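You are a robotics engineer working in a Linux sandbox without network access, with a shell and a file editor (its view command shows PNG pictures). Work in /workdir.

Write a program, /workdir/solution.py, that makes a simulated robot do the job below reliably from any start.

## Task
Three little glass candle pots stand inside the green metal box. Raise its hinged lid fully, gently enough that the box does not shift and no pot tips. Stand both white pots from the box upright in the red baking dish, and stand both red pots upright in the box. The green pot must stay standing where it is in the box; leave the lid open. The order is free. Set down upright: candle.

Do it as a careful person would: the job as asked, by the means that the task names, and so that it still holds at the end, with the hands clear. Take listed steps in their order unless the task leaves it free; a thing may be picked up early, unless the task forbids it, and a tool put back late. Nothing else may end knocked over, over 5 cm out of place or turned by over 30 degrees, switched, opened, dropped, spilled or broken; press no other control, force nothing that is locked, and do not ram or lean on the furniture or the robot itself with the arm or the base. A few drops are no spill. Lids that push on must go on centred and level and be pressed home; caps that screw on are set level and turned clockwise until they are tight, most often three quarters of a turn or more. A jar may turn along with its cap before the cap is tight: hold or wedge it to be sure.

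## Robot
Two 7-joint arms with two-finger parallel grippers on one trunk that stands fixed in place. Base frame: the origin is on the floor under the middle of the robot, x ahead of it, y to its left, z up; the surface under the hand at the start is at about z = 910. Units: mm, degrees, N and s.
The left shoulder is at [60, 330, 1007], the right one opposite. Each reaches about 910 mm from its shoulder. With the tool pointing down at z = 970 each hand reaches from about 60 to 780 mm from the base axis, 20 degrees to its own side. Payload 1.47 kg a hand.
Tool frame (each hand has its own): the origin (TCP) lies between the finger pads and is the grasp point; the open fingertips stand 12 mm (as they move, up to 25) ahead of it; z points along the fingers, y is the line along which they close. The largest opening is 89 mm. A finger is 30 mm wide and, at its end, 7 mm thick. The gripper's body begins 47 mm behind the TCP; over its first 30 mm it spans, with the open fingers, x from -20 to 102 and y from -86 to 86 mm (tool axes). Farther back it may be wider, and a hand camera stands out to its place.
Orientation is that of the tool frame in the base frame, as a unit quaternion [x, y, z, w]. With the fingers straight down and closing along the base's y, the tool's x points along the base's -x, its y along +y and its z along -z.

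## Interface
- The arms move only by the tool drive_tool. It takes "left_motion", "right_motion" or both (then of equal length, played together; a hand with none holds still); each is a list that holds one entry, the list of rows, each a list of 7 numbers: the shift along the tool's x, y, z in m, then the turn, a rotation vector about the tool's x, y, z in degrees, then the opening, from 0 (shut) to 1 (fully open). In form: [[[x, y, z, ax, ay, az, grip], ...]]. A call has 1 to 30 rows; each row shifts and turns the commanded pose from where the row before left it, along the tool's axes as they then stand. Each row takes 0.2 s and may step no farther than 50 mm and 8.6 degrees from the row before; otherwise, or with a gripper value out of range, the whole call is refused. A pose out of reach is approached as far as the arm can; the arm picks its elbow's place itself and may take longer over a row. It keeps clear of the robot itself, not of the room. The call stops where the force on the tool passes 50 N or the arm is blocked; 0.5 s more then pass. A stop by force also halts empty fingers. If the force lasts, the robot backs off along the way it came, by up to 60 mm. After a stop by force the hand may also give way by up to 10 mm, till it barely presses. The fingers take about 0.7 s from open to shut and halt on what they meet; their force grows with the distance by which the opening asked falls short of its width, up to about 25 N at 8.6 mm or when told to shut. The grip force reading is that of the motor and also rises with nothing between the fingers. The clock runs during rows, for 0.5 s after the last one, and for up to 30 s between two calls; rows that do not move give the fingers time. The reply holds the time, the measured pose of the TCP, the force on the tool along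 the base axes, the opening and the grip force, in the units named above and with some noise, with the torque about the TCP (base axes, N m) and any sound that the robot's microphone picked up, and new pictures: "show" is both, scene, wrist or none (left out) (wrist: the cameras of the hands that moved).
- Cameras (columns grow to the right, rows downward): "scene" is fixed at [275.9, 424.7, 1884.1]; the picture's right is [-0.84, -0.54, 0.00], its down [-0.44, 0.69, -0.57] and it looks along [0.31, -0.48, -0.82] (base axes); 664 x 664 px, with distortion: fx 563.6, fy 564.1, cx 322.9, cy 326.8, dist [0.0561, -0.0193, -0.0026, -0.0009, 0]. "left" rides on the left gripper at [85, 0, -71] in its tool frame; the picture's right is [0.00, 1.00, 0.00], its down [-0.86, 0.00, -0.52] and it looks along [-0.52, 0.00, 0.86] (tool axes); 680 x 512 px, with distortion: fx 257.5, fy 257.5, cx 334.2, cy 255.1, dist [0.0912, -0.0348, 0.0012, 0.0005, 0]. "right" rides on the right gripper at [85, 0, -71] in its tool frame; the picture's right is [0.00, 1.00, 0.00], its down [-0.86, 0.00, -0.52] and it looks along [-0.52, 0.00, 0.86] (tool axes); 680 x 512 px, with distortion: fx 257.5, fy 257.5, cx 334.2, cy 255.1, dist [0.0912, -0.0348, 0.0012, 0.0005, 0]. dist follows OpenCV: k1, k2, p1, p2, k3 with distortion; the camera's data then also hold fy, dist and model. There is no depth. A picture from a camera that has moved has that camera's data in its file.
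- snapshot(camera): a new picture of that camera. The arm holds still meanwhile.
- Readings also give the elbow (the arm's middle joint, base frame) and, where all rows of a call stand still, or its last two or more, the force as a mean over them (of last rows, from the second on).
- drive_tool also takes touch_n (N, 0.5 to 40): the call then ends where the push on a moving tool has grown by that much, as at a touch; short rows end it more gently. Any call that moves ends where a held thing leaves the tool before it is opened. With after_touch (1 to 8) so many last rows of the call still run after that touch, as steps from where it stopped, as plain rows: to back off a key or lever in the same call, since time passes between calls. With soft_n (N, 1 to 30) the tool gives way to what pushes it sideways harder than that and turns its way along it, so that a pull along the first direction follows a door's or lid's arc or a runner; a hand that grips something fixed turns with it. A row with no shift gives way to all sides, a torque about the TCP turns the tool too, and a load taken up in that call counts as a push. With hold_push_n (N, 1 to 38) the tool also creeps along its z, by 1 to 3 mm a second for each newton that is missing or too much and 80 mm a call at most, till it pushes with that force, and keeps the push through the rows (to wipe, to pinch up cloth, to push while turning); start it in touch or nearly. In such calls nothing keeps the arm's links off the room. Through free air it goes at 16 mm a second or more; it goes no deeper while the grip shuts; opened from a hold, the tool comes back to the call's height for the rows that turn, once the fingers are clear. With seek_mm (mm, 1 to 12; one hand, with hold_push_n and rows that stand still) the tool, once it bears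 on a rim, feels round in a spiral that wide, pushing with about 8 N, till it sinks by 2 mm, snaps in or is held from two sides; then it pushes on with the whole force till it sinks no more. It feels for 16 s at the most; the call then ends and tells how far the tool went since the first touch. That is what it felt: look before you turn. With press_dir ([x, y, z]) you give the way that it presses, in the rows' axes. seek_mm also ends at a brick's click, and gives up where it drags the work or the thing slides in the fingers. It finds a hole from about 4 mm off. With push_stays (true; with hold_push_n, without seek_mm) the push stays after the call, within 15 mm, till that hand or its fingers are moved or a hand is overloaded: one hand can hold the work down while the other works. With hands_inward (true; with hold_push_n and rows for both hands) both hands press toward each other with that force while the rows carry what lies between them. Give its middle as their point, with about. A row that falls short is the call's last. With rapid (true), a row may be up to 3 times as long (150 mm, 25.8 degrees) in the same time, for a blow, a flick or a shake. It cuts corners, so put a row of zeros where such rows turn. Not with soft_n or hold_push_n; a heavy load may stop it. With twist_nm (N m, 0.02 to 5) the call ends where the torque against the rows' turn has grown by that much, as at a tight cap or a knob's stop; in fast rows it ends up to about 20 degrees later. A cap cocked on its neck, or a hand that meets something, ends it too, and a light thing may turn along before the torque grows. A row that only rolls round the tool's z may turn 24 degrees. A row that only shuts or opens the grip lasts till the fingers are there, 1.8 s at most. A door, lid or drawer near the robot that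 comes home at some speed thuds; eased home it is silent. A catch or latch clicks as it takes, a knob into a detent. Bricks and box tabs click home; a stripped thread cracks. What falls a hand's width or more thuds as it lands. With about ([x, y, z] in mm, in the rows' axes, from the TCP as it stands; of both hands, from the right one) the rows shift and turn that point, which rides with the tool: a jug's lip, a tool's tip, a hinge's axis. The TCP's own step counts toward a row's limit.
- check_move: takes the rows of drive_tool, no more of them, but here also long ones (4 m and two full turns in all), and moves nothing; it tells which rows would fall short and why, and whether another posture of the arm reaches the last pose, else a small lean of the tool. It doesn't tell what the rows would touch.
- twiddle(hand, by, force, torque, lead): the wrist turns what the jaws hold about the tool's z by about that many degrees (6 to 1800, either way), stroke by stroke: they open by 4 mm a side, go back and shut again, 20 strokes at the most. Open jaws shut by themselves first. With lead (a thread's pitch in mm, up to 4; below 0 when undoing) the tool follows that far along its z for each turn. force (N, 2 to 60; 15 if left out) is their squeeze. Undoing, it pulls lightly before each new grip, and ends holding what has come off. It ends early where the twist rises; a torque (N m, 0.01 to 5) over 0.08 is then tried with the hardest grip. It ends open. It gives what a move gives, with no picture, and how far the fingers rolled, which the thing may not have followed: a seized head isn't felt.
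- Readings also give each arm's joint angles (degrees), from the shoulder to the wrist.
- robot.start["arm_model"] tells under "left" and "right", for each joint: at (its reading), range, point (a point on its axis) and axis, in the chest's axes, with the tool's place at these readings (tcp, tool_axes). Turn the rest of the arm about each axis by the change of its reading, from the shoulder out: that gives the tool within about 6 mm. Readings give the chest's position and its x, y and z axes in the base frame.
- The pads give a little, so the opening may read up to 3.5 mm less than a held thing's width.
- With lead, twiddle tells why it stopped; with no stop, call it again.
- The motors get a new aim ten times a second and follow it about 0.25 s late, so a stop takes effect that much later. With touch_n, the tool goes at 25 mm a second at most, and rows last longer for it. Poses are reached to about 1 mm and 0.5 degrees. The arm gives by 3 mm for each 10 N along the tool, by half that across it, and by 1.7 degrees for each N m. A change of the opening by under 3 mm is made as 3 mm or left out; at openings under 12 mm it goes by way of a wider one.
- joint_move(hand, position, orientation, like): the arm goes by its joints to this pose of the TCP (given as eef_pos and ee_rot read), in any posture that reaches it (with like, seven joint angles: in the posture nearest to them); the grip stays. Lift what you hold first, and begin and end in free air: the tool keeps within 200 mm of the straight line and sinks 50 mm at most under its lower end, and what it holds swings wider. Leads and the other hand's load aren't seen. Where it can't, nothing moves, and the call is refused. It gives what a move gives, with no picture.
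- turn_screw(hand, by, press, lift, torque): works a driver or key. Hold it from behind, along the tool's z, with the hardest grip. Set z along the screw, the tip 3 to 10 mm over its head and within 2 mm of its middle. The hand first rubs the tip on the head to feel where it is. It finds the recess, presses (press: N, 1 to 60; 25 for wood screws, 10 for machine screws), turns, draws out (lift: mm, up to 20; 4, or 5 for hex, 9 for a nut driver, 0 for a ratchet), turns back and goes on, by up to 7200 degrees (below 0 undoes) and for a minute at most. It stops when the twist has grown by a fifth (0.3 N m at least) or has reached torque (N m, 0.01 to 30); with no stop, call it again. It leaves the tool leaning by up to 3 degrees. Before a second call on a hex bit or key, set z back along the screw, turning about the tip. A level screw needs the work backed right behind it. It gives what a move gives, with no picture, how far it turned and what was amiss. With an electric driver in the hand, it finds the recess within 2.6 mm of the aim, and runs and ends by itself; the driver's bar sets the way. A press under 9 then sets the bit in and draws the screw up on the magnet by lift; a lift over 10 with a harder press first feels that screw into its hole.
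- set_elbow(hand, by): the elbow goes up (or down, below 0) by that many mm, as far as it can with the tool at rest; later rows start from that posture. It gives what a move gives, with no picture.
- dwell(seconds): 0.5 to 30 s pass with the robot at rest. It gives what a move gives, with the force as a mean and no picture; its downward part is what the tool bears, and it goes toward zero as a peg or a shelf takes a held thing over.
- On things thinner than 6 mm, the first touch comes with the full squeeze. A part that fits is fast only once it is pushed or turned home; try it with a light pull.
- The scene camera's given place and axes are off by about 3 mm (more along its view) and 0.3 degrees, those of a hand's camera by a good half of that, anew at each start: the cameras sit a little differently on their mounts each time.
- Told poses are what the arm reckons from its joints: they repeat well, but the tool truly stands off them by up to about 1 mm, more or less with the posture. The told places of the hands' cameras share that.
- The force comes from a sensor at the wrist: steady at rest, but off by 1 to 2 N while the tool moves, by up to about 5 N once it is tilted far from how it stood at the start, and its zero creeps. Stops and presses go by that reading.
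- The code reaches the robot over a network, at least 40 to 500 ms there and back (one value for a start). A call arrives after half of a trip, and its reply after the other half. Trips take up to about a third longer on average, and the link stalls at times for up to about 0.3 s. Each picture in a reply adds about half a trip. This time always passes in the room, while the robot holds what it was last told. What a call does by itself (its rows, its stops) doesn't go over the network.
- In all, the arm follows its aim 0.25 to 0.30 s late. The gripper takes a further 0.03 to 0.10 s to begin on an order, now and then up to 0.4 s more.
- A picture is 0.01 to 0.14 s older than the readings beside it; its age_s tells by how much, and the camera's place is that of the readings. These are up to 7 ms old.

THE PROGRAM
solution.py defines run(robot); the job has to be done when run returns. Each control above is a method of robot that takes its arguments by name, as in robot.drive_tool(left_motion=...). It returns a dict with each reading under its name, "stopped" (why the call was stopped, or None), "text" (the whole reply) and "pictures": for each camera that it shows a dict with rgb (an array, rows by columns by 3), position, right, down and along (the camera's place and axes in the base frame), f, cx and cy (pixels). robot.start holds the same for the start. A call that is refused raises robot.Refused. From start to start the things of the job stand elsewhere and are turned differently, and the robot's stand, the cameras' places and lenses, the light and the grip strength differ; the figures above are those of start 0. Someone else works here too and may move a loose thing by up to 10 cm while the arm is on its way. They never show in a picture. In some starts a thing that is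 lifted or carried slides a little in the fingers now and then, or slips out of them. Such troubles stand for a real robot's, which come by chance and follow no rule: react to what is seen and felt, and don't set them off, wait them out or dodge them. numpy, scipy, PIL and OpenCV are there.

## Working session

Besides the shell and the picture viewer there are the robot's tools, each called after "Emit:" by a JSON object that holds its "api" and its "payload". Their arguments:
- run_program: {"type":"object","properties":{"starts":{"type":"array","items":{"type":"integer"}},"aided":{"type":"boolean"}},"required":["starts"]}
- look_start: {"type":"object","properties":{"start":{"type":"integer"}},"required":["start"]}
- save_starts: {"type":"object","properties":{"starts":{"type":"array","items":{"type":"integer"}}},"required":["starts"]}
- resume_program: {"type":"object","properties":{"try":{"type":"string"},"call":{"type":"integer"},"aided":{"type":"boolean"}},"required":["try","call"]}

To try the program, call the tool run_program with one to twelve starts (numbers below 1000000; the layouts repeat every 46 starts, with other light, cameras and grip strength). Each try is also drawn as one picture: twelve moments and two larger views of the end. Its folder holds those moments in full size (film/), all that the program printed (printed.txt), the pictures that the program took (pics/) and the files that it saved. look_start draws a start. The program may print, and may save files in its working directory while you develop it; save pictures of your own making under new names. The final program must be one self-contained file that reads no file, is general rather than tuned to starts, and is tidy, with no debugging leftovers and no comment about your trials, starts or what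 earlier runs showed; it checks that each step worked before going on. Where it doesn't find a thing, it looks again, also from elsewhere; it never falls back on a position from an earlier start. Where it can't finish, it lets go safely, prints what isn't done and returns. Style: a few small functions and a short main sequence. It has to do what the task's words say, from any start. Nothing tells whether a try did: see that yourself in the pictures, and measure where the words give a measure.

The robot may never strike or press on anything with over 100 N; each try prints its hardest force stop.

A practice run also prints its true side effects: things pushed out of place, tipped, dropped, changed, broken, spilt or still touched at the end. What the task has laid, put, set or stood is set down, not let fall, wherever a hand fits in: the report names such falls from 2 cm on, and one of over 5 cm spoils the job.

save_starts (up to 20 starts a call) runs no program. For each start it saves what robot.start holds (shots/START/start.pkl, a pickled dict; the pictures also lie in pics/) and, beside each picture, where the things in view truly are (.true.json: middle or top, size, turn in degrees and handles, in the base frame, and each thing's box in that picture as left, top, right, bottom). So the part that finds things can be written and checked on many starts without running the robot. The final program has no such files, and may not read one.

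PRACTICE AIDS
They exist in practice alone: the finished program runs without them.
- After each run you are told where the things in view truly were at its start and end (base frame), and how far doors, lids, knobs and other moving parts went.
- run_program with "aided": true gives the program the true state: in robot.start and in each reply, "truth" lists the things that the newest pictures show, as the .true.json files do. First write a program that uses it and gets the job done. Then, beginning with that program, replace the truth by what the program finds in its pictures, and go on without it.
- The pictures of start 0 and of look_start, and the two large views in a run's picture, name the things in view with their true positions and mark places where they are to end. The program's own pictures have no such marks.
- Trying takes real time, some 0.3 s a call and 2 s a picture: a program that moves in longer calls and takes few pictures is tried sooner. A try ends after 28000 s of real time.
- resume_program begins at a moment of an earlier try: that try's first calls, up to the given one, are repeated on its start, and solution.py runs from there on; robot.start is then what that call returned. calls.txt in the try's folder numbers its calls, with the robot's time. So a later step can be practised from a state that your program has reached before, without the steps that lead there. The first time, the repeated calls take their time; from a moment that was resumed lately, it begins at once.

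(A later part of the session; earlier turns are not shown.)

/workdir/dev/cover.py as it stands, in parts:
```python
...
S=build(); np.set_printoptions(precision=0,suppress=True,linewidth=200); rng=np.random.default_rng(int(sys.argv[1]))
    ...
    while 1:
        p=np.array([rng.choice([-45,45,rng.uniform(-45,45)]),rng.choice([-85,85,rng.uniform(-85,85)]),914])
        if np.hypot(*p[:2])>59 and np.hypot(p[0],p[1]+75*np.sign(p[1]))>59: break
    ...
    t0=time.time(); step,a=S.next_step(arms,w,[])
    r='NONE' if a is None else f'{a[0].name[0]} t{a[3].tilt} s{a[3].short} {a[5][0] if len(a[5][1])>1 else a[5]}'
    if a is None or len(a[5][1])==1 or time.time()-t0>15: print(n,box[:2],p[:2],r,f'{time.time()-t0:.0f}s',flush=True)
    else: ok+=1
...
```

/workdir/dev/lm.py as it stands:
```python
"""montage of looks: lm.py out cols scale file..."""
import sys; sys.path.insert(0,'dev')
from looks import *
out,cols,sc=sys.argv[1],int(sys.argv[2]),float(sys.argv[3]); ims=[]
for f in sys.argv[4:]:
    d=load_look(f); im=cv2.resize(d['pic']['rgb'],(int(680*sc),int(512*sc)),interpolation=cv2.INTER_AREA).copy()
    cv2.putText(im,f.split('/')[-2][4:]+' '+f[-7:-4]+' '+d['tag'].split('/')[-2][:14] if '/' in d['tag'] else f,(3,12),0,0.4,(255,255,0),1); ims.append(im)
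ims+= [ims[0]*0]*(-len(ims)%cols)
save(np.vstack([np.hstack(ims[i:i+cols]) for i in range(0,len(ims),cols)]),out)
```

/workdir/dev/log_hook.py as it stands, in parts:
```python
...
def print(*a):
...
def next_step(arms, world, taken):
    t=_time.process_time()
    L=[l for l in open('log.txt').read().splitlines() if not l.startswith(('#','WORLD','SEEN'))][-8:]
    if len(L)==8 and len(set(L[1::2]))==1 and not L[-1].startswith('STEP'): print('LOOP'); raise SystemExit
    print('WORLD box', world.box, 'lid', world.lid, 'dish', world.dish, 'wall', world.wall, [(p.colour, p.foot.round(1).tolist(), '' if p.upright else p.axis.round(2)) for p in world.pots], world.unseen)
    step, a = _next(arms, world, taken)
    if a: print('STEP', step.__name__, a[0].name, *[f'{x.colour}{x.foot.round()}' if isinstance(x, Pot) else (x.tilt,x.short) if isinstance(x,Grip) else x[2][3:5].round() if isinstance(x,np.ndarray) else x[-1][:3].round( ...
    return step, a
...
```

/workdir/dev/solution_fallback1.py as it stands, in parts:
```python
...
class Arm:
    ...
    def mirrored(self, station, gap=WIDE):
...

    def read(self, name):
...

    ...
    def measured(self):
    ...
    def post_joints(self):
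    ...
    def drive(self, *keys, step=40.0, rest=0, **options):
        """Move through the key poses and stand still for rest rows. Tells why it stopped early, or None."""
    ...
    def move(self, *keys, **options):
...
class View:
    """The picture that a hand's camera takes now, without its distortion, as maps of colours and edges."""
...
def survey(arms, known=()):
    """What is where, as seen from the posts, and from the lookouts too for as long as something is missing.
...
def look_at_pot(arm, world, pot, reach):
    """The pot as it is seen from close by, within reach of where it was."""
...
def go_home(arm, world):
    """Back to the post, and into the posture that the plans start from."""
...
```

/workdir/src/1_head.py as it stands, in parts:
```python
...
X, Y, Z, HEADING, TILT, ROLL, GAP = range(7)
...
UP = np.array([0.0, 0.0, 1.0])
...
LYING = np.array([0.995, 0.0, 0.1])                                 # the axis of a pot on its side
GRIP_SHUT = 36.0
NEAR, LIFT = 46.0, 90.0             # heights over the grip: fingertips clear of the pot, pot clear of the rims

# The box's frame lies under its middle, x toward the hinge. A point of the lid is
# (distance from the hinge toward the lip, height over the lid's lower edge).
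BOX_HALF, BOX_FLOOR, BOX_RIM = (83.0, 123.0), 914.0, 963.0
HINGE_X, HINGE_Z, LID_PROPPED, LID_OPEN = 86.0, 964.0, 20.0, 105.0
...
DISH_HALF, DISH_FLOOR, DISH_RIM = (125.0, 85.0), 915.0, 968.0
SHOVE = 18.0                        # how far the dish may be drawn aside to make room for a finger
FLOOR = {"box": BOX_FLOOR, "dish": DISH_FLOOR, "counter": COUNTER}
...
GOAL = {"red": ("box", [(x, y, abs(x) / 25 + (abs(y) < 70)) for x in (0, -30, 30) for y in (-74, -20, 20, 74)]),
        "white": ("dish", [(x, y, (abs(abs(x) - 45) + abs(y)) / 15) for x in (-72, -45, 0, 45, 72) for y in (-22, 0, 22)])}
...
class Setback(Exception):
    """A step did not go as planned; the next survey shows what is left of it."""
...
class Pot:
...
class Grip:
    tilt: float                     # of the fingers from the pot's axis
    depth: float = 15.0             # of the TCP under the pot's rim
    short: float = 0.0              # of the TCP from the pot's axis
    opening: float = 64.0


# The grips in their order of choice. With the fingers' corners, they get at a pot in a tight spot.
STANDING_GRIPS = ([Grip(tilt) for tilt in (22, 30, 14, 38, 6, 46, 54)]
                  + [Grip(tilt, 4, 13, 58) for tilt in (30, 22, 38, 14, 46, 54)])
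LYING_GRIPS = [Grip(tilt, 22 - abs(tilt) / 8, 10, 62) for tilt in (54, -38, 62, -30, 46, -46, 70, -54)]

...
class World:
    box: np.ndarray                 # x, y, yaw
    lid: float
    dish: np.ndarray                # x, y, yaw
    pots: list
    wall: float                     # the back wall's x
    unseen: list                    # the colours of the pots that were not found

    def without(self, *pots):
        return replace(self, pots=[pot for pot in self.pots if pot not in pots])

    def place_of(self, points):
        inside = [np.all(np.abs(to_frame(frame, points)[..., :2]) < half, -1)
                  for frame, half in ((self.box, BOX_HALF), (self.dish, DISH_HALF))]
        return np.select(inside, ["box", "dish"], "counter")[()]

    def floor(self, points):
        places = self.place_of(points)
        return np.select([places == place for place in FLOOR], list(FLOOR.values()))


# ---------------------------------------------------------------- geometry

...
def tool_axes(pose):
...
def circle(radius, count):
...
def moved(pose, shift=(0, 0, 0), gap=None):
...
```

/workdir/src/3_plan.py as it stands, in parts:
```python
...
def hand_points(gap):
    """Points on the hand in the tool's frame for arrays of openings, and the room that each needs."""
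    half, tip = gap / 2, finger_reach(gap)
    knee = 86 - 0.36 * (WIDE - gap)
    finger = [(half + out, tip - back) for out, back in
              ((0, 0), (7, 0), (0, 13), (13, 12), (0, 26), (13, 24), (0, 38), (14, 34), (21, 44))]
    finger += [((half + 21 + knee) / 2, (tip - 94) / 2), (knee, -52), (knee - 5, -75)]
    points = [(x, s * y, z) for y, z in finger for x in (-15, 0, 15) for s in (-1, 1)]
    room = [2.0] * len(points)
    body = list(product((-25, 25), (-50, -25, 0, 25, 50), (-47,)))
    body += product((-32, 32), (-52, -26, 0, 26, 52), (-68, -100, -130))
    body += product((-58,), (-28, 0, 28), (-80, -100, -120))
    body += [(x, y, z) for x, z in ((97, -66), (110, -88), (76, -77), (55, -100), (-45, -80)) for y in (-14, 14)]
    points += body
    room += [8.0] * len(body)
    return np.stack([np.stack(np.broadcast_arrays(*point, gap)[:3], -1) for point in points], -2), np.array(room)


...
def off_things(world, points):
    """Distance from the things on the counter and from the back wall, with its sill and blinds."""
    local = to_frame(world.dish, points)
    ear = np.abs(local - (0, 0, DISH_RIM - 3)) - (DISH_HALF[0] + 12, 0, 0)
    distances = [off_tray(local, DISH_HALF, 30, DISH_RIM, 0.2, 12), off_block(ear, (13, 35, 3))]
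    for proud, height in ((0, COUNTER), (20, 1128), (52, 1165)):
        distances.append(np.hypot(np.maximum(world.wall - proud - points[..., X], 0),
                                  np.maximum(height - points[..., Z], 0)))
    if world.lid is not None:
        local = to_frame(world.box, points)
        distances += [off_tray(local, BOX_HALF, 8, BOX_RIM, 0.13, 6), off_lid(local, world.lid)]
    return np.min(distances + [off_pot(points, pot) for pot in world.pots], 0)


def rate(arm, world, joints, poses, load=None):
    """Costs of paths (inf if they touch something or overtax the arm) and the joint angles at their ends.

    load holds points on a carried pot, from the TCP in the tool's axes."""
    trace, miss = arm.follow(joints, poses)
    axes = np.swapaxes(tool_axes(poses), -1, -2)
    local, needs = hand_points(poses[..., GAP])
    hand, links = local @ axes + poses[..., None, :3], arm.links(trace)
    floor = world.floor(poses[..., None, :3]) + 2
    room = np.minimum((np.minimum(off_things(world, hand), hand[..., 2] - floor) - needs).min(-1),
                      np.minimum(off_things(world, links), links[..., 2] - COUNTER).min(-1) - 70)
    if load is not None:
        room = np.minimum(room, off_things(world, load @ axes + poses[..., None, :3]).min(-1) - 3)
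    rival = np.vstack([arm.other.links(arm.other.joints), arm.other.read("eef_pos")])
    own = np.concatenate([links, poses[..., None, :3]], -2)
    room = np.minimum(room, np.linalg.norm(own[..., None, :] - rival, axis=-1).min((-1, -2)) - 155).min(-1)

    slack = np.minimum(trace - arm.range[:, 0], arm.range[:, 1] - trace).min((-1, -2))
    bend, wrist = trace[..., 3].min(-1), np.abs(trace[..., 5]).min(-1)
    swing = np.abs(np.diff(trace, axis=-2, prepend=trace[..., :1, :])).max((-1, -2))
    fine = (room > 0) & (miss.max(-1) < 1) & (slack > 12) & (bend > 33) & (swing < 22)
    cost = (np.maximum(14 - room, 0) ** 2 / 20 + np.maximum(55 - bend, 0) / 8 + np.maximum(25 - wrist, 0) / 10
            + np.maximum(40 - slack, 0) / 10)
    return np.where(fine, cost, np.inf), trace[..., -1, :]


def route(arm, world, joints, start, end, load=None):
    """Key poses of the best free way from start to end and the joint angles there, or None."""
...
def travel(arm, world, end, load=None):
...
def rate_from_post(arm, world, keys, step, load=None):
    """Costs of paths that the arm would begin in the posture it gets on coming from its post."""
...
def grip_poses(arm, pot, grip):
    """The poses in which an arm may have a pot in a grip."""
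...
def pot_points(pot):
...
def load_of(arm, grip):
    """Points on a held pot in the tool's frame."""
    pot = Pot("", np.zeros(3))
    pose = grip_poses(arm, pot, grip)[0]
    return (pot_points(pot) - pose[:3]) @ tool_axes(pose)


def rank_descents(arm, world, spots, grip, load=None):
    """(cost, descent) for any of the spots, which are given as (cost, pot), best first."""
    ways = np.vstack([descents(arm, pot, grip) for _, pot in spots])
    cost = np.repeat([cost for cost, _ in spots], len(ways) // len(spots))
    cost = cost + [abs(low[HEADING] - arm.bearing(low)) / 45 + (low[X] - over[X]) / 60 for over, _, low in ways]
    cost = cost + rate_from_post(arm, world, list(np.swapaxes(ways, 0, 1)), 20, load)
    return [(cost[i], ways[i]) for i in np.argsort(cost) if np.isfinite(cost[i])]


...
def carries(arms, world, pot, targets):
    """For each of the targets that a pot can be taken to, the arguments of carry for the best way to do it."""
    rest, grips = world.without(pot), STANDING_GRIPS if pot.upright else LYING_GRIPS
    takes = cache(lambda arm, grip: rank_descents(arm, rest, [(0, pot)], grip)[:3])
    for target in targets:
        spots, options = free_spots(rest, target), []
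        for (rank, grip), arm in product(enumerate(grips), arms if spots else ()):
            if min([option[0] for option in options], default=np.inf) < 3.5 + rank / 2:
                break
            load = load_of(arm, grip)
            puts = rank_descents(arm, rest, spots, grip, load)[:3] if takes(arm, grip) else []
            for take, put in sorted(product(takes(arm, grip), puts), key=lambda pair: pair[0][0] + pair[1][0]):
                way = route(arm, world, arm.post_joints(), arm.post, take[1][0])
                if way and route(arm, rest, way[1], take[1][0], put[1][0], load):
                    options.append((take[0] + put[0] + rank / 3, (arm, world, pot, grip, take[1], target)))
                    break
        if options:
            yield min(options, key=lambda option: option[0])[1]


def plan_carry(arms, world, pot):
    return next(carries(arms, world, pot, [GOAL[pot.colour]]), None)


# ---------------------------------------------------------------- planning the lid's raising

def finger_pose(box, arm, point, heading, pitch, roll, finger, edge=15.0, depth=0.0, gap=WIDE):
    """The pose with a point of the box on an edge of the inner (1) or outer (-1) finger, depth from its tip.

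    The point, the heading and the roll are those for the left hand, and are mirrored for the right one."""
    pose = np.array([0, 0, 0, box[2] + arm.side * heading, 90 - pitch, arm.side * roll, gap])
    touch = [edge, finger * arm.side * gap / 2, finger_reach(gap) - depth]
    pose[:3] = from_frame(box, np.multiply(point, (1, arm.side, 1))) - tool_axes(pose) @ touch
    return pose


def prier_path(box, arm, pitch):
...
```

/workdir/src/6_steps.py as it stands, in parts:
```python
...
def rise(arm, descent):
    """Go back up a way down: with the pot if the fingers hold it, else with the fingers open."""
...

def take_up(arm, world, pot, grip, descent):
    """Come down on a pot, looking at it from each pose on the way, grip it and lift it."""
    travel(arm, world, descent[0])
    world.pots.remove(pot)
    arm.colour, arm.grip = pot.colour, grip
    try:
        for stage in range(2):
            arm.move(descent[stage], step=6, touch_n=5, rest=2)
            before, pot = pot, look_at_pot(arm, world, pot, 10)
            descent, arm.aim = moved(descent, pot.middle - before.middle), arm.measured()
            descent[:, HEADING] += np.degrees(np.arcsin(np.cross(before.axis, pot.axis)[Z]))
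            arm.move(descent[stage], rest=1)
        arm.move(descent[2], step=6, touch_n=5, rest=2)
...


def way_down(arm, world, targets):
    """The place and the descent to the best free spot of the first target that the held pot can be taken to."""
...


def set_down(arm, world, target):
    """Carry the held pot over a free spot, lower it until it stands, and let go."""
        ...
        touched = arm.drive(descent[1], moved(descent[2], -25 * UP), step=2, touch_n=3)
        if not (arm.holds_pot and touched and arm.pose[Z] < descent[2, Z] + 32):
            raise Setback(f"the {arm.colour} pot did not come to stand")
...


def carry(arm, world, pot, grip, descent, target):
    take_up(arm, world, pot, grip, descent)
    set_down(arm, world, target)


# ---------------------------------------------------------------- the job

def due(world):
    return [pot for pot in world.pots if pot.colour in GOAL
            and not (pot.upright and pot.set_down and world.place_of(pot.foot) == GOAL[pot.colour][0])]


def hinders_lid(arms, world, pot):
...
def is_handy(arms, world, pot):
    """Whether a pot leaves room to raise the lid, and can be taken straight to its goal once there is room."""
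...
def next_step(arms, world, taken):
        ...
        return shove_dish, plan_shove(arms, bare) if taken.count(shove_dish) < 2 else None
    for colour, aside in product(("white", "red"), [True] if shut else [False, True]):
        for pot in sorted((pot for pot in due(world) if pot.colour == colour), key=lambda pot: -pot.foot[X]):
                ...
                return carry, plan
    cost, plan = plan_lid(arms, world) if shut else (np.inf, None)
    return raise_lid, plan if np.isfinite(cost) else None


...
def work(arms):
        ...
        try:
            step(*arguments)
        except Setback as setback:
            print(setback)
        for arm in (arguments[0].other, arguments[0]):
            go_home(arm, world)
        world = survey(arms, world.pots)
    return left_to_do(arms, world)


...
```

```bash
cd /workdir; python - <<'E'
import re
def sub(f,a,b):
    s=open(f).read(); assert s.count(a)==1,(f,a,s.count(a)); open(f,'w').write(s.replace(a,b))
sub('src/1_head.py',"BOX_HALF, BOX_FLOOR, BOX_RIM = (83.0, 123.0)","BOX_HALF, BOX_FLOOR, BOX_RIM = (84.0, 124.0)")
sub('src/1_head.py',"depth: float = 15.0 ","depth: float = 19.0 ")
sub('src/1_head.py',"GRIP_SHUT = 36.0\n","GRIP_SHUT = 36.0\nSAG = 40.0                          # how far a pot may slide down in the fingers and still be held\n")
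sub('src/1_head.py',"""                  + [Grip(tilt, 4, 13, 58) for tilt in (30, 22, 38, 14, 46, 54)])""",
"""                  + [Grip(tilt, depth, short, 57) for depth, short in ((4, 11), (-9, 4), (-16, -1)) for tilt in (22, 8, 36)])""")
sub('src/3_plan.py',"BOX_RIM, 0.13, 6)","BOX_RIM, 0.12, 3)")
sub('src/3_plan.py',"for x in (-15, 0, 15) for s","for x in np.linspace(-15, 15, 5) for s")
sub('src/3_plan.py',"""        room = np.minimum(room, off_things(world, load @ axes + poses[..., None, :3]).min(-1) - 3)
""","""        carried = load @ axes + poses[..., None, :3]
        carried[..., Z] = np.maximum(carried[..., Z], floor)
        room = np.minimum(room, off_things(world, carried).min(-1) - 3)
""")
sub('src/3_plan.py','''    """Points on a held pot in the tool's frame."""
    pot = Pot("", np.zeros(3))
    pose = grip_poses(arm, pot, grip)[0]
    return (pot_points(pot) - pose[:3]) @ tool_axes(pose)''','''    """Points on a held pot in the tool's frame, also as low as it would hang after sliding."""
    pot = Pot("", np.zeros(3))
    pose, points = grip_poses(arm, pot, grip)[0], pot_points(pot)
    sagging = points[:12] - (SAG + min(grip.depth - Grip.depth, 0)) * UP
    return (np.vstack([points, sagging]) - pose[:3]) @ tool_axes(pose)''')
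sub('src/6_steps.py',"if not (arm.holds_pot and touched and arm.pose[Z] < descent[2, Z] + 32):","if not (arm.holds_pot and touched):")
s=open('dev/cover.py').read()
s=s.replace("-45,45,rng.uniform(-45,45)","-A,A,rng.uniform(-A,A)").replace("-85,85,rng.uniform(-85,85)","-B,B,rng.uniform(-B,B)").replace("L=json","A,B=map(float,sys.argv[3:5]); L=json").replace("s{a[3].short}","d{a[3].depth}").replace("or time.time()-t0>15","or a[3].depth<10 or time.time()-t0>15")
open('dev/cover.py','w').write(s)
E
export OMP_NUM_THREADS=1; (python dev/cover.py 1 22 44 85 > /tmp/c1.txt &  python dev/cover.py 2 22 48 89 > /tmp/c2.txt; wait); cat /tmp/c1.txt /tmp/c2.txt
```

```text
18 [550. 178.] [ 44. -60.] l t22 d4 dish 2s
10 [546.   0.] [ 44. -80.] l t36 d-16 dish 13s
4 [702.   1.] [-44.  85.] l t36 d-16 dish 7s
16 [650. 167.] [ 44. -85.] l t36 d-16 dish 9s
2 [604.   2.] [-44.  82.] r t22 d-16 dish 8s
38 [600.  72.] [-44.  85.] r t22 d-16 dish 7s
29 [550. -18.] [-44. -85.] r t22 d-16 dish 6s
4 [702.   1.] [ 44. -85.] r t36 d-16 dish 7s
2 [604.   2.] [-27.  85.] r t22 d4 dish 14s
33 [600.  20.] [-44.  85.] r t22 d-16 dish 7s
33 [600.  20.] [ 44. -85.] r t22 d-16 dish 11s
33 [600.  20.] [ 41. -85.] r t22 d-16 dish 12s
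19 [550.  51.] [35. 85.] r t22 d4 dish 3s
35 [650. -74.] [-44.  71.] r t22 d4 dish 6s
33 [600.  20.] [-44.  85.] r t22 d-16 dish 7s
2 [604.   2.] [ 44. -85.] r t22 d-16 dish 11s
direct 6
33 [600.  20.] [-48.  89.] l t36 d-16 dish 6s
3 [550. -13.] [ 48. -89.] NONE 7s
12 [600. -46.] [ 18. -89.] r t22 d4 dish 6s
7 [586.  48.] [48. 89.] NONE 7s
18 [550. 178.] [ 19. -89.] l t22 d4 dish 3s
38 [600.  72.] [-48.  89.] l t36 d-16 dish 6s
33 [600.  20.] [48. 89.] NONE 7s
31 [600. -47.] [48. 89.] NONE 7s
35 [650. -74.] [48. 89.] NONE 7s
2 [604.   2.] [-48.  89.] l t36 d-16 dish 6s
17 [655.   0.] [ 48. -89.] NONE 8s
30 [550. -32.] [ 48. -89.] NONE 8s
19 [550.  51.] [-48. -89.] r t36 d-16 dish 8s
0 [631.   4.] [ 48. -89.] NONE 8s
21 [509.   0.] [48. 89.] NONE 8s
37 [600. 160.] [-48.  89.] l t36 d-16 dish 9s
7 [586.  48.] [ 48. -89.] NONE 8s
27 [550. 152.] [-48. -89.] r t36 d-16 dish 7s
19 [550.  51.] [ 27. -89.] r t8 d4 dish 12s
11 [650.  53.] [ 48. -69.] r t36 d-9 dish 9s
direct 2
```

```bash
cd /workdir; cat > dev/ed.py <<'E'
def sub(f,a,b):
    f='/workdir/src/'+f if '/' not in f else f
    s=open(f).read(); assert s.count(a)==1,(f,a,s.count(a)); open(f,'w').write(s.replace(a,b))
def between(f,a,b,new):
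    f='/workdir/src/'+f if '/' not in f else f
    s=open(f).read(); assert s.count(a)==1,(f,a,s.count(a)); i=s.index(a); j=s.index(b,i) if b else len(s); open(f,'w').write(s[:i]+new+s[j:])
E
python - <<'E'
import sys; sys.path.insert(0,'dev')
from ed import *
between('1_head.py',"# The grips in their order","LYING_GRIPS =","""# The grips in their order of choice. Those by the rim use the fingers' corners, to get at a pot in a tight spot.
STANDING_GRIPS = [Grip(tilt) for tilt in (22, 30, 14, 38, 6, 46, 54)]
RIM_GRIPS = [Grip(tilt, depth, (tilt - 33) / 2, 57) for depth in (-9, -16, -20, -22.5) for tilt in (30, 22, 40)]
""")
sub('1_head.py',"""    unseen: list                    # the colours of the pots that were not found
""","""    unseen: list                    # the colours of the pots that were not found
    misses: int = 0                 # steps that failed in a row; each makes another grip the first choice
""")
sub('3_plan.py',"sagging = points[:12] - (SAG + min(grip.depth - Grip.depth, 0)) * UP\n    return (np.vstack([points, sagging]) - pose[:3])","@@")
sub('3_plan.py',"    @@","    return (np.vstack([points, points[:12] - SAG * UP]) - pose[:3])")
sub('3_plan.py',"""    rest, grips = world.without(pot), STANDING_GRIPS if pot.upright else LYING_GRIPS
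""","""    rest, grips = world.without(pot), np.roll(STANDING_GRIPS if pot.upright else LYING_GRIPS, -world.misses)
""")
sub('3_plan.py',"""    return next(carries(arms, world, pot, [GOAL[pot.colour]]), None)
""","""    return next(carries(arms, world, pot, [GOAL[pot.colour]]), None)


def plan_draw(arms, world, pot):
    \"\"\"The arguments of draw_out to get a standing pot away from what is close to it, or None.\"\"\"
    rest = world.without(pot)
    shift = max(circle(DRAW, 16), key=lambda shift: sum(off_things(rest, pot_points(pot) + part * shift).min()
                                                        for part in (0.3, 0.6, 1)))
    for grip, arm in product(np.roll(RIM_GRIPS, -world.misses), arms if pot.upright else ()):
        for _, descent in rank_descents(arm, rest, [(0, pot)], grip)[:3]:
            if (np.isfinite(rate_from_post(arm, rest, [descent[2], *moved(descent[::-1], shift)], 10))
                    and route(arm, world, arm.post_joints(), arm.post, descent[0])):
                return arm, world, pot, grip, descent, shift
    return None
""")
sub('1_head.py',"SHOVE = 18.0                        # how far the dish may be drawn aside to make room for a finger",
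"SHOVE, DRAW = 18.0, 28.0            # how far the dish, or a pot, is drawn aside to make room for a finger")
between('6_steps.py',"def take_up(","def way_down(",'''def close_on(arm, world, pot, grip, descent):
    """Come down on a pot and grip it, correcting the descent by a look from each pose on the way."""
    world.pots.remove(pot)
    arm.colour, arm.grip = pot.colour, grip
    for stage in range(2):
        arm.move(descent[stage], step=6, touch_n=5, rest=2)
        before, pot = pot, look_at_pot(arm, world, pot, 10)
        descent[:, :3] += pot.middle - before.middle
        descent[:, HEADING] += np.degrees(np.arcsin(np.cross(before.axis, pot.axis)[Z]))
        arm.aim = arm.measured()
        arm.move(descent[stage], rest=1)
    arm.move(descent[2], step=6, touch_n=5, rest=2)
    look_at_pot(arm, world, pot, 2)
    arm.move(moved(arm.pose, gap=GRIP_SHUT), step=6, rest=3)
    if not arm.holds_pot:
        raise Setback(f"the fingers did not close on the {pot.colour} pot")


def draw_out(arm, world, pot, grip, descent, shift):
    """Take a pot in a tight spot by its rim, and stand it a little way off without lifting it far."""
    travel(arm, world, descent[0])
    try:
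        close_on(arm, world, pot, grip, descent)
        start = arm.pose
        arm.drive(moved(start, 3 * UP), moved(start, shift + 3 * UP), moved(start, shift), step=3, touch_n=6)
        descent[:, :2] += arm.pose[:2] - start[:2]
        arm.move(moved(arm.pose, gap=grip.opening), step=6, rest=2)
    finally:
        rise(arm, descent)


''')
between('6_steps.py',"def carry(","# ------",'''def carry(arm, world, pot, grip, descent, target):
    travel(arm, world, descent[0])
    try:
        close_on(arm, world, pot, grip, descent)
    finally:
        rise(arm, descent)
    if not arm.holds_pot:
        raise Setback(f"the {pot.colour} pot slipped out of the fingers")
    set_down(arm, world, target)


''')
between('6_steps.py',"    for colour, aside in product(","    cost, plan = plan_lid",'''    choices = [(carry, plan_carry)] * (not shut) + [(carry, plan_aside), (draw_out, plan_draw)]
    for colour, (step, planner) in product(("white", "red"), choices):
        for pot in sorted((pot for pot in due(world) if pot.colour == colour), key=lambda pot: -pot.foot[X]):
            plan = planner(arms, world, pot) if planner is plan_carry or not is_handy(arms, world, pot) else None
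            if plan:
                return step, plan
''')
sub('6_steps.py',"""            step(*arguments)
        except Setback as setback:
            print(setback)
""","""            step(*arguments)
            misses = 0
        except Setback as setback:
            print(setback)
            misses = world.misses + 1
""")
sub('6_steps.py',"        world = survey(arms, world.pots)\n","        world = replace(survey(arms, world.pots), misses=misses)\n")
s=open('dev/cover.py').read()
s=s.replace("{a[5][0] if len(a[5][1])>1 else a[5]}","{a[5] if step is S.draw_out else a[5][0] if len(a[5][1])>1 else a[5]}").replace("or len(a[5][1])==1 or a[3].depth<10","or a[3].depth<10 or len(a[5][1])==1")
open('dev/cover.py','w').write(s)
E
export OMP_NUM_THREADS=1; (python dev/cover.py 1 16 44 85 > /tmp/c1.txt &  python dev/cover.py 2 16 53 94 > /tmp/c2.txt; wait); cat /tmp/c1.txt /tmp/c2.txt
```

```text
18 [550. 178.] [ 44. -60.] l t30 d-9 [-26. -11.   0.] 5s
10 [546.   0.] [ 44. -80.] l t40 d-9 [-26.  11.   0.] 5s
4 [702.   1.] [-44.  85.] l t30 d-16 [ 20. -20.   0.] 6s
16 [650. 167.] [ 44. -85.] l t40 d-9 [-20.  20.   0.] 5s
2 [604.   2.] [-44.  82.] l t30 d-9 [ 26. -11.   0.] 5s
38 [600.  72.] [-44.  85.] l t22 d-9 [ 20. -20.   0.] 5s
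29 [550. -18.] [-44. -85.] l t30 d-9 [20. 20.  0.] 5s
4 [702.   1.] [ 44. -85.] l t40 d-9 [-20.  20.   0.] 5s
33 [600.  20.] [-44.  85.] l t22 d-9 [ 20. -20.   0.] 5s
33 [600.  20.] [ 44. -85.] l t40 d-9 [-20.  20.   0.] 5s
direct 6
33 [600.  20.] [-53.  94.] l t30 d-22.5 [ 20. -20.   0.] 7s
35 [650. -74.] [-53. -94.] l t30 d-22.5 [20. 20.  0.] 6s
22 [600. -72.] [-37.  94.] l t30 d-9 [ 11. -26.   0.] 5s
37 [600. 160.] [53. 88.] l t30 d-22.5 [-20. -20.   0.] 7s
23 [535.   0.] [53. 52.] r t30 d-9 [-26.  11.   0.] 5s
12 [600. -46.] [-53.  94.] l t22 d19.0 ('box', [(0, -74, 0)]) 14s
35 [650. -74.] [53. 27.] l t30 d-9 [-11.  26.   0.] 5s
18 [550. 178.] [53. 94.] l t30 d-22.5 [-20. -20.   0.] 6s
34 [559.   0.] [53. 94.] l t30 d-22.5 [-20. -20.   0.] 7s
25 [650. -74.] [ 53. -94.] r t30 d-22.5 [-20.  20.   0.] 7s
4 [702.   1.] [50. 94.] l t30 d-22.5 [-20. -20.   0.] 7s
31 [600. -47.] [53. 94.] l t30 d-22.5 [-20. -20.   0.] 6s
direct 4
```

```bash
cd /workdir; python - <<'E'
import sys; sys.path.insert(0,'dev')
from ed import *
sub('3_plan.py',"""    cost = cost + rate_from_post(arm, world, list(np.swapaxes(ways, 0, 1)), 20, load)
""","""    closing = moved(ways[:, 2], gap=RIM_GRIPS[0].opening)
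    cost = cost + rate_from_post(arm, world, [*np.swapaxes(ways, 0, 1), closing], 20, load)
""")
E
cat > dev/scene_hook.py <<'E'


# ======== practice only: stage toppled pots once the lid is open
def _stage(arms, world):
    rng = np.random.default_rng(int(abs(world.box[0]*7+world.dish[1]*3)//20)+SEED)
    for colour, place, topple in FATES(rng):
        for _ in range(12):
            pots=[p for p in world.pots if p.colour==colour and p.upright and not p.set_down]
            pot=pots[rng.integers(len(pots))]
            spot = (rng.uniform(-200,80), rng.uniform(-60,300)) if place=='counter' else (rng.uniform(-25,25), rng.choice([-1,1])*rng.uniform(62,80)) if place=='box' else (rng.uniform(-60,60), rng.uniform(-20,20))
            target=(place,[(*spot,0)])
            plan=next(carries(arms,world,pot,[target]),None)
            if plan: break
        else: continue
        arm,_,pot,grip,descent,_=plan
        try:
            travel(arm, world, descent[0])
            try: close_on(arm, world, pot, grip, descent)
            finally: rise(arm, descent)
            if not topple: set_down(arm, world, target)
            else:
                _,d=way_down(arm,world,[target]); travel(arm,world,d[0],load_of(arm,grip))
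                p=moved(d[2],(40 if place=='counter' else 62)*UP); arm.move(p,step=8)
                p=p.copy(); p[TILT]+=rng.choice([-1,1])*rng.uniform(30,40) if place=='counter' else rng.uniform(25,35); arm.drive(p,step=20,touch_n=6)
                arm.drive(moved(arm.pose,gap=80),rest=4); arm.drive(moved(arm.pose,(-20,0,50)))
                world.pots.append(Pot(colour,np.r_[d[2,:2],FLOOR[place]],set_down=True))
        except Setback as s: print('STAGE',s)
        go_home(arm,world)
    for arm in arms:
        _dataset(arm)
def _dataset(arm):
    View(arm)
    for l in LOOKOUTS: arm.drive(arm.mirrored(l),rest=2); View(arm)
    arm.drive(arm.post,rest=2)
_next2=next_step; _staged=[]
def next_step(arms, world, taken):
    if world.lid==LID_OPEN and not _staged:
        _staged.append(1); _stage(arms,world); print('STAGED',arms[0].robot.k)
        if STOP: raise SystemExit
        world=survey(arms)
    return _next2(arms,world,taken)
E
cat > dev/scene1.py <<'E'
SEED=0; STOP=True
def FATES(rng):
    return [('white','counter',rng.random()<0.4),('white',rng.choice(['box','dish','dish']),True),('red',rng.choice(['counter','counter','box']),True)]
E
cat > mk.sh <<'E'
#!/bin/bash
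cd /workdir
case $1 in
 log) cat src/*.py dev/log_hook.py > solution.py;;
 scene) cat src/*.py dev/log_hook.py dev/scene_hook.py dev/$2.py > solution.py;;
 final) cat src/*.py > solution.py;;
esac
python -m py_compile solution.py && wc -l solution.py
E
./mk.sh scene scene1
```

```text
1302 solution.py
```

Emit:
{"api": "run_program", "payload": {"starts": [6,8,9,10,11,12], "aided": true}}

```text
start 6: the program ran to its end; ended at 288 s after 127 calls; force stops 0; side effects: votive was dropped, not set down; votive candle was let fall 3 cm into its place; votive candle was let fall 5 cm into its place; picture: runs/032_start6/film.png
truly, at the start (base frame, mm): cash box lid middle [611.0, -50.0, 986.0], turned to -0.0 degrees (shut 0.0, open 105.0); dish top [576.0, -386.0, 915.0], turned -168.0 degrees; votive candle middle [719.0, 325.0, 937.0], turned 59.0 degrees; votive candle middle [624.0, 327.0, 937.0], turned 96.0 degrees; cash box middle [613.0, -50.0, 936.0], turned -90.0 degrees
truly, at the end (base frame, mm): cash box lid middle [744.0, -51.0, 1044.0], turned to 105.0 degrees (shut 0.0, open 105.0); votive candle middle [659.0, 37.0, 941.0], turned -26.0 degrees; dish top [576.0, -386.0, 915.0], turned -168.0 degrees; votive candle middle [583.0, 156.0, 937.0], turned -28.0 degrees; votive candle middle [719.0, 325.0, 937.0], turned 59.0 degrees; cash box top [614.0, -50.0, 914.0], turned -91.0 degrees; votive candle middle [638.0, -136.0, 941.0], turned 29.0 degrees; votive candle middle [614.0, -50.0, 941.0], turned -1.0 degrees; baking dish middle [576.0, -386.0, 939.0], turned -168.0 degrees; kettle lid middle [657.0, 615.0, 1061.0], turned -160.0 degrees; stove kettle middle [670.0, 620.0, 1038.0], turned -160.0 degrees
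truly, parts that move: cash box lid turns from 0 (shut) to 105 (open) degrees: -0 at the start, -0 to 105 on the way, 105 at the end; blind vane four turns from 0 (shut) to 70 (open) degrees: 0 at the start, 0 to 0 on the way, 0 at the end; blind vane three turns from 0 (shut) to 70 (open) degrees: 0 at the start, 0 to 0 on the way, 0 at the end; blind vane five turns from 0 (shut) to 70 (open) degrees: 0 at the start, 0 to 0 on the way, 0 at the end; blind vane two turns from 0 (shut) to 70 (open) degrees: 0 at the start, 0 to 0 on the way, 0 at the end; blind vane six turns from 0 (shut) to 70 (open) degrees: 0 at the start, 0 to 0 on the way, 0 at the end; blind vane one turns from 0 (shut) to 70 (open) degrees: 0 at the start, 0 to 0 on the way, 0 at the end; blind vane seven turns from 0 (shut) to 70 (open) degrees: 0 at the start, 0 to 0 on the way, 0 at the end
{'STAGED 127': 1}

start 8: the program ran to its end; ended at 293 s after 115 calls; force stops 0; side effects: votive tipped; picture: runs/032_start8/film.png
truly, at the start (base frame, mm): cash box lid middle [583.0, -50.0, 986.0], turned to -0.0 degrees (shut 0.0, open 105.0); dish top [573.0, -390.0, 915.0], turned 173.0 degrees; votive candle middle [693.0, 286.0, 937.0], turned -141.0 degrees; votive candle middle [690.0, 183.0, 937.0], turned 25.0 degrees
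truly, at the end (base frame, mm): cash box lid middle [716.0, -50.0, 1044.0], turned to 105.0 degrees (shut 0.0, open 105.0); votive candle middle [483.0, 216.0, 937.0], turned 54.0 degrees; dish top [573.0, -390.0, 915.0], turned 173.0 degrees; votive candle middle [625.0, -346.0, 937.0], turned -95.0 degrees; votive candle middle [693.0, 286.0, 937.0], turned -141.0 degrees; cash box top [586.0, -50.0, 914.0], turned -90.0 degrees; votive candle middle [690.0, 183.0, 937.0], turned 25.0 degrees; votive candle middle [586.0, -50.0, 941.0], turned 0.0 degrees; baking dish middle [573.0, -390.0, 939.0], turned 173.0 degrees; kettle lid middle [757.0, 615.0, 1061.0], turned -160.0 degrees; pepper shaker middle [775.0, -320.0, 948.0], turned 0.0 degrees
truly, parts that move: cash box lid turns from 0 (shut) to 105 (open) degrees: -0 at the start, -0 to 105 on the way, 105 at the end; pull-out bread board slides from 0 (shut) to 300 (open) mm: 0 at the start, 0 to 0 on the way, 0 at the end; utensil drawer slides from 0 (shut) to 390 (open) mm: 0 at the start, 0 to 0 on the way, 0 at the end; blind vane four turns from 0 (shut) to 70 (open) degrees: 0 at the start, 0 to 0 on the way, 0 at the end
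{'STAGED 115': 1}

start 9: the program ran to its end; ended at 281 s after 120 calls; force stops 0; side effects: votive tipped; votive was dropped, not set down; votive candle was let fall 7 cm into its place; picture: runs/032_start9/film.png
truly, at the start (base frame, mm): cash box lid middle [598.0, -62.0, 986.0], turned to -0.0 degrees (shut 0.0, open 105.0); dish top [550.0, -332.0, 915.0], turned 0.0 degrees; votive candle middle [711.0, 230.0, 937.0], turned 81.0 degrees; votive candle middle [476.0, 280.0, 937.0], turned -173.0 degrees; cash box middle [600.0, -62.0, 936.0], turned -90.0 degrees; baking dish middle [550.0, -332.0, 939.0], turned 0.0 degrees
truly, at the end (base frame, mm): cash box lid middle [731.0, -62.0, 1044.0], turned to 105.0 degrees (shut 0.0, open 105.0); votive candle middle [556.0, -327.0, 937.0], turned -95.0 degrees; dish top [550.0, -332.0, 915.0], turned 0.0 degrees; votive candle middle [475.0, 86.0, 937.0], turned -43.0 degrees; votive candle middle [711.0, 230.0, 937.0], turned 81.0 degrees; cash box top [601.0, -63.0, 914.0], turned -89.0 degrees; votive candle middle [439.0, 325.0, 937.0], turned -173.0 degrees; votive candle middle [601.0, -63.0, 941.0], turned 1.0 degrees; baking dish middle [550.0, -332.0, 939.0], turned 0.0 degrees; pepper shaker middle [790.0, -332.0, 948.0], turned 0.0 degrees
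truly, parts that move: cash box lid turns from 0 (shut) to 105 (open) degrees: -0 at the start, -0 to 105 on the way, 105 at the end; pull-out bread board slides from 0 (shut) to 300 (open) mm: 0 at the start, 0 to 0 on the way, 0 at the end; utensil drawer slides from 0 (shut) to 390 (open) mm: 0 at the start, 0 to 0 on the way, 0 at the end; blind vane seven turns from 0 (shut) to 70 (open) degrees: 0 at the start, 0 to 0 on the way, 0 at the end; blind vane six turns from 0 (shut) to 70 (open) degrees: 0 at the start, 0 to 0 on the way, 0 at the end; blind vane eight turns from 0 (shut) to 70 (open) degrees: 0 at the start, 0 to 0 on the way, 0 at the end; blind vane five turns from 0 (shut) to 70 (open) degrees: 0 at the start, 0 to 0 on the way, 0 at the end; blind vane nine turns from 0 (shut) to 70 (open) degrees: 0 at the start, 0 to 0 on the way, 0 at the end
{'STAGE the red pot is not where it was': 1, 'STAGED 120': 1}

start 10: the program ran to its end; ended at 250 s after 109 calls; force stops 0; side effects: votive tipped; votive was dropped, not set down; votive candle was let fall 6 cm into its place; votive candle was let fall 4 cm into its place; picture: runs/032_start10/film.png
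truly, at the start (base frame, mm): cash box lid middle [544.0, 0.0, 986.0], turned to -0.0 degrees (shut 0.0, open 105.0); dish top [530.0, -285.0, 915.0], turned -176.0 degrees; votive candle middle [460.0, 339.0, 937.0], turned 148.0 degrees; votive candle middle [625.0, 378.0, 937.0], turned 106.0 degrees; cash box middle [546.0, 0.0, 936.0], turned -90.0 degrees; baking dish middle [530.0, -285.0, 939.0], turned -176.0 degrees
truly, at the end (base frame, mm): cash box lid middle [677.0, -1.0, 1044.0], turned to 105.0 degrees (shut 0.0, open 105.0); votive candle middle [602.0, -324.0, 937.0], turned 25.0 degrees; dish top [530.0, -285.0, 915.0], turned -176.0 degrees; votive candle middle [547.0, -75.0, 941.0], turned 0.0 degrees; votive candle middle [502.0, 272.0, 937.0], turned 140.0 degrees; cash box top [547.0, 0.0, 914.0], turned -90.0 degrees; votive candle middle [625.0, 378.0, 937.0], turned 106.0 degrees; votive candle middle [547.0, 0.0, 941.0], turned 0.0 degrees; baking dish middle [530.0, -285.0, 939.0], turned -176.0 degrees; pepper shaker middle [736.0, -270.0, 948.0], turned 0.0 degrees
truly, parts that move: cash box lid turns from 0 (shut) to 105 (open) degrees: -0 at the start, -0 to 105 on the way, 105 at the end
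{'STAGED 109': 1}

start 11: the program ran to its end; ended at 10 s after 6 calls; force stops 0; side effects: none; picture: runs/032_start11/film.png
truly, at the start (base frame, mm): cash box lid middle [648.0, 53.0, 986.0], turned to -0.0 degrees (shut 0.0, open 105.0); dish top [605.0, -332.0, 915.0], turned -150.0 degrees; votive candle middle [783.0, 157.0, 937.0], turned 106.0 degrees; votive candle middle [423.0, 274.0, 937.0], turned -55.0 degrees
truly, at the end (base frame, mm): cash box lid middle [648.0, 53.0, 986.0], turned to -0.0 degrees (shut 0.0, open 105.0); dish top [605.0, -332.0, 915.0], turned -150.0 degrees; votive candle middle [783.0, 157.0, 937.0], turned 106.0 degrees; votive candle middle [423.0, 274.0, 937.0], turned -55.0 degrees; baking dish middle [605.0, -332.0, 939.0], turned -150.0 degrees; kettle lid middle [757.0, 615.0, 1061.0], turned -160.0 degrees
truly, parts that move: cash box lid turns from 0 (shut) to 105 (open) degrees: -0 at the start, -0 to -0 on the way, -0 at the end
CRASH
{'Traceback (most recent call last):': 1, '  File "solution.py", line 1254, in run': 1, '    try: _run(_Logged(robot))': 1, '         ~~~~^^^^^^^^^^^^^^^^': 1, '  File "solution.py", line 1199, in run': 1, '    left = work(arms)': 1, '  File "solution.py", line 1176, in work': 1, '    step, arguments = next_step(arms, world, taken)': 1, '                      ~~~~~~~~~^^^^^^^^^^^^^^^^^^^^': 1, '  File "solution.py", line 1299, in next_step': 1, '    return _next2(arms,world,taken)': 1, '  File "solution.py", line 1243, in next_step': 1, "    if a: print('STEP', step.__name__, a[0].name, *[f'{x.colour}{x.foot.round()}' if isins": 1, '                                                                                          ': 1, 'IndexError: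 invalid index to scalar variable.': 1, '': 1}

start 12: the program ran to its end; ended at 290 s after 132 calls; force stops 0; side effects: votive tipped; votive was dropped, not set down; votive candle was let fall 7 cm into its place; picture: runs/032_start12/film.png
truly, at the start (base frame, mm): cash box lid middle [598.0, -46.0, 986.0], turned to -0.0 degrees (shut 0.0, open 105.0); dish top [550.0, -316.0, 915.0], turned 0.0 degrees; votive candle middle [801.0, 125.0, 937.0], turned -127.0 degrees; votive candle middle [439.0, 384.0, 937.0], turned -104.0 degrees; cash box middle [600.0, -46.0, 936.0], turned -90.0 degrees
truly, at the end (base frame, mm): cash box lid middle [732.0, -46.0, 1044.0], turned to 105.0 degrees (shut 0.0, open 105.0); votive candle middle [639.0, -97.0, 936.0], turned 4.0 degrees; dish top [550.0, -316.0, 915.0], turned 0.0 degrees; votive candle middle [541.0, 212.0, 937.0], turned 56.0 degrees; votive candle middle [801.0, 125.0, 937.0], turned -127.0 degrees; cash box top [602.0, -46.0, 914.0], turned -90.0 degrees; votive candle middle [445.0, 203.0, 937.0], turned -109.0 degrees; votive candle middle [601.0, -38.0, 941.0], turned 5.0 degrees; baking dish middle [550.0, -316.0, 939.0], turned 0.0 degrees; kettle lid middle [707.0, 665.0, 1061.0], turned -160.0 degrees
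truly, parts that move: cash box lid turns from 0 (shut) to 105 (open) degrees: -0 at the start, -0 to 105 on the way, 105 at the end; blind vane six turns from 0 (shut) to 70 (open) degrees: 0 at the start, 0 to 0 on the way, 0 at the end; blind vane seven turns from 0 (shut) to 70 (open) degrees: 0 at the start, 0 to 0 on the way, 0 at the end; blind vane eight turns from 0 (shut) to 70 (open) degrees: 0 at the start, 0 to 0 on the way, 0 at the end; blind vane five turns from 0 (shut) to 70 (open) degrees: 0 at the start, 0 to 0 on the way, 0 at the end; blind vane two turns from 0 (shut) to 70 (open) degrees: 0 at the start, 0 to 0 on the way, 0 at the end; blind vane three turns from 0 (shut) to 70 (open) degrees: 0 at the start, 0 to 0 on the way, 0 at the end
{'STAGED 132': 1}
```

```bash
cd /workdir; sed -i 's/x\[2\]\[3:5\].round() if isinstance(x,np.ndarray)/(x[2][3:5] if x.ndim>1 else x).round() if isinstance(x,np.ndarray)/' dev/log_hook.py; fs=""; for s in 8 9 10 12; do L=($(ls runs/032_start$s/look*.pkl | tail -8)); fs="$fs ${L[0]} ${L[2]} ${L[4]}"; done; python dev/lm.py pics/a1.png 3 0.72 $fs
```

```text
(no output)
```

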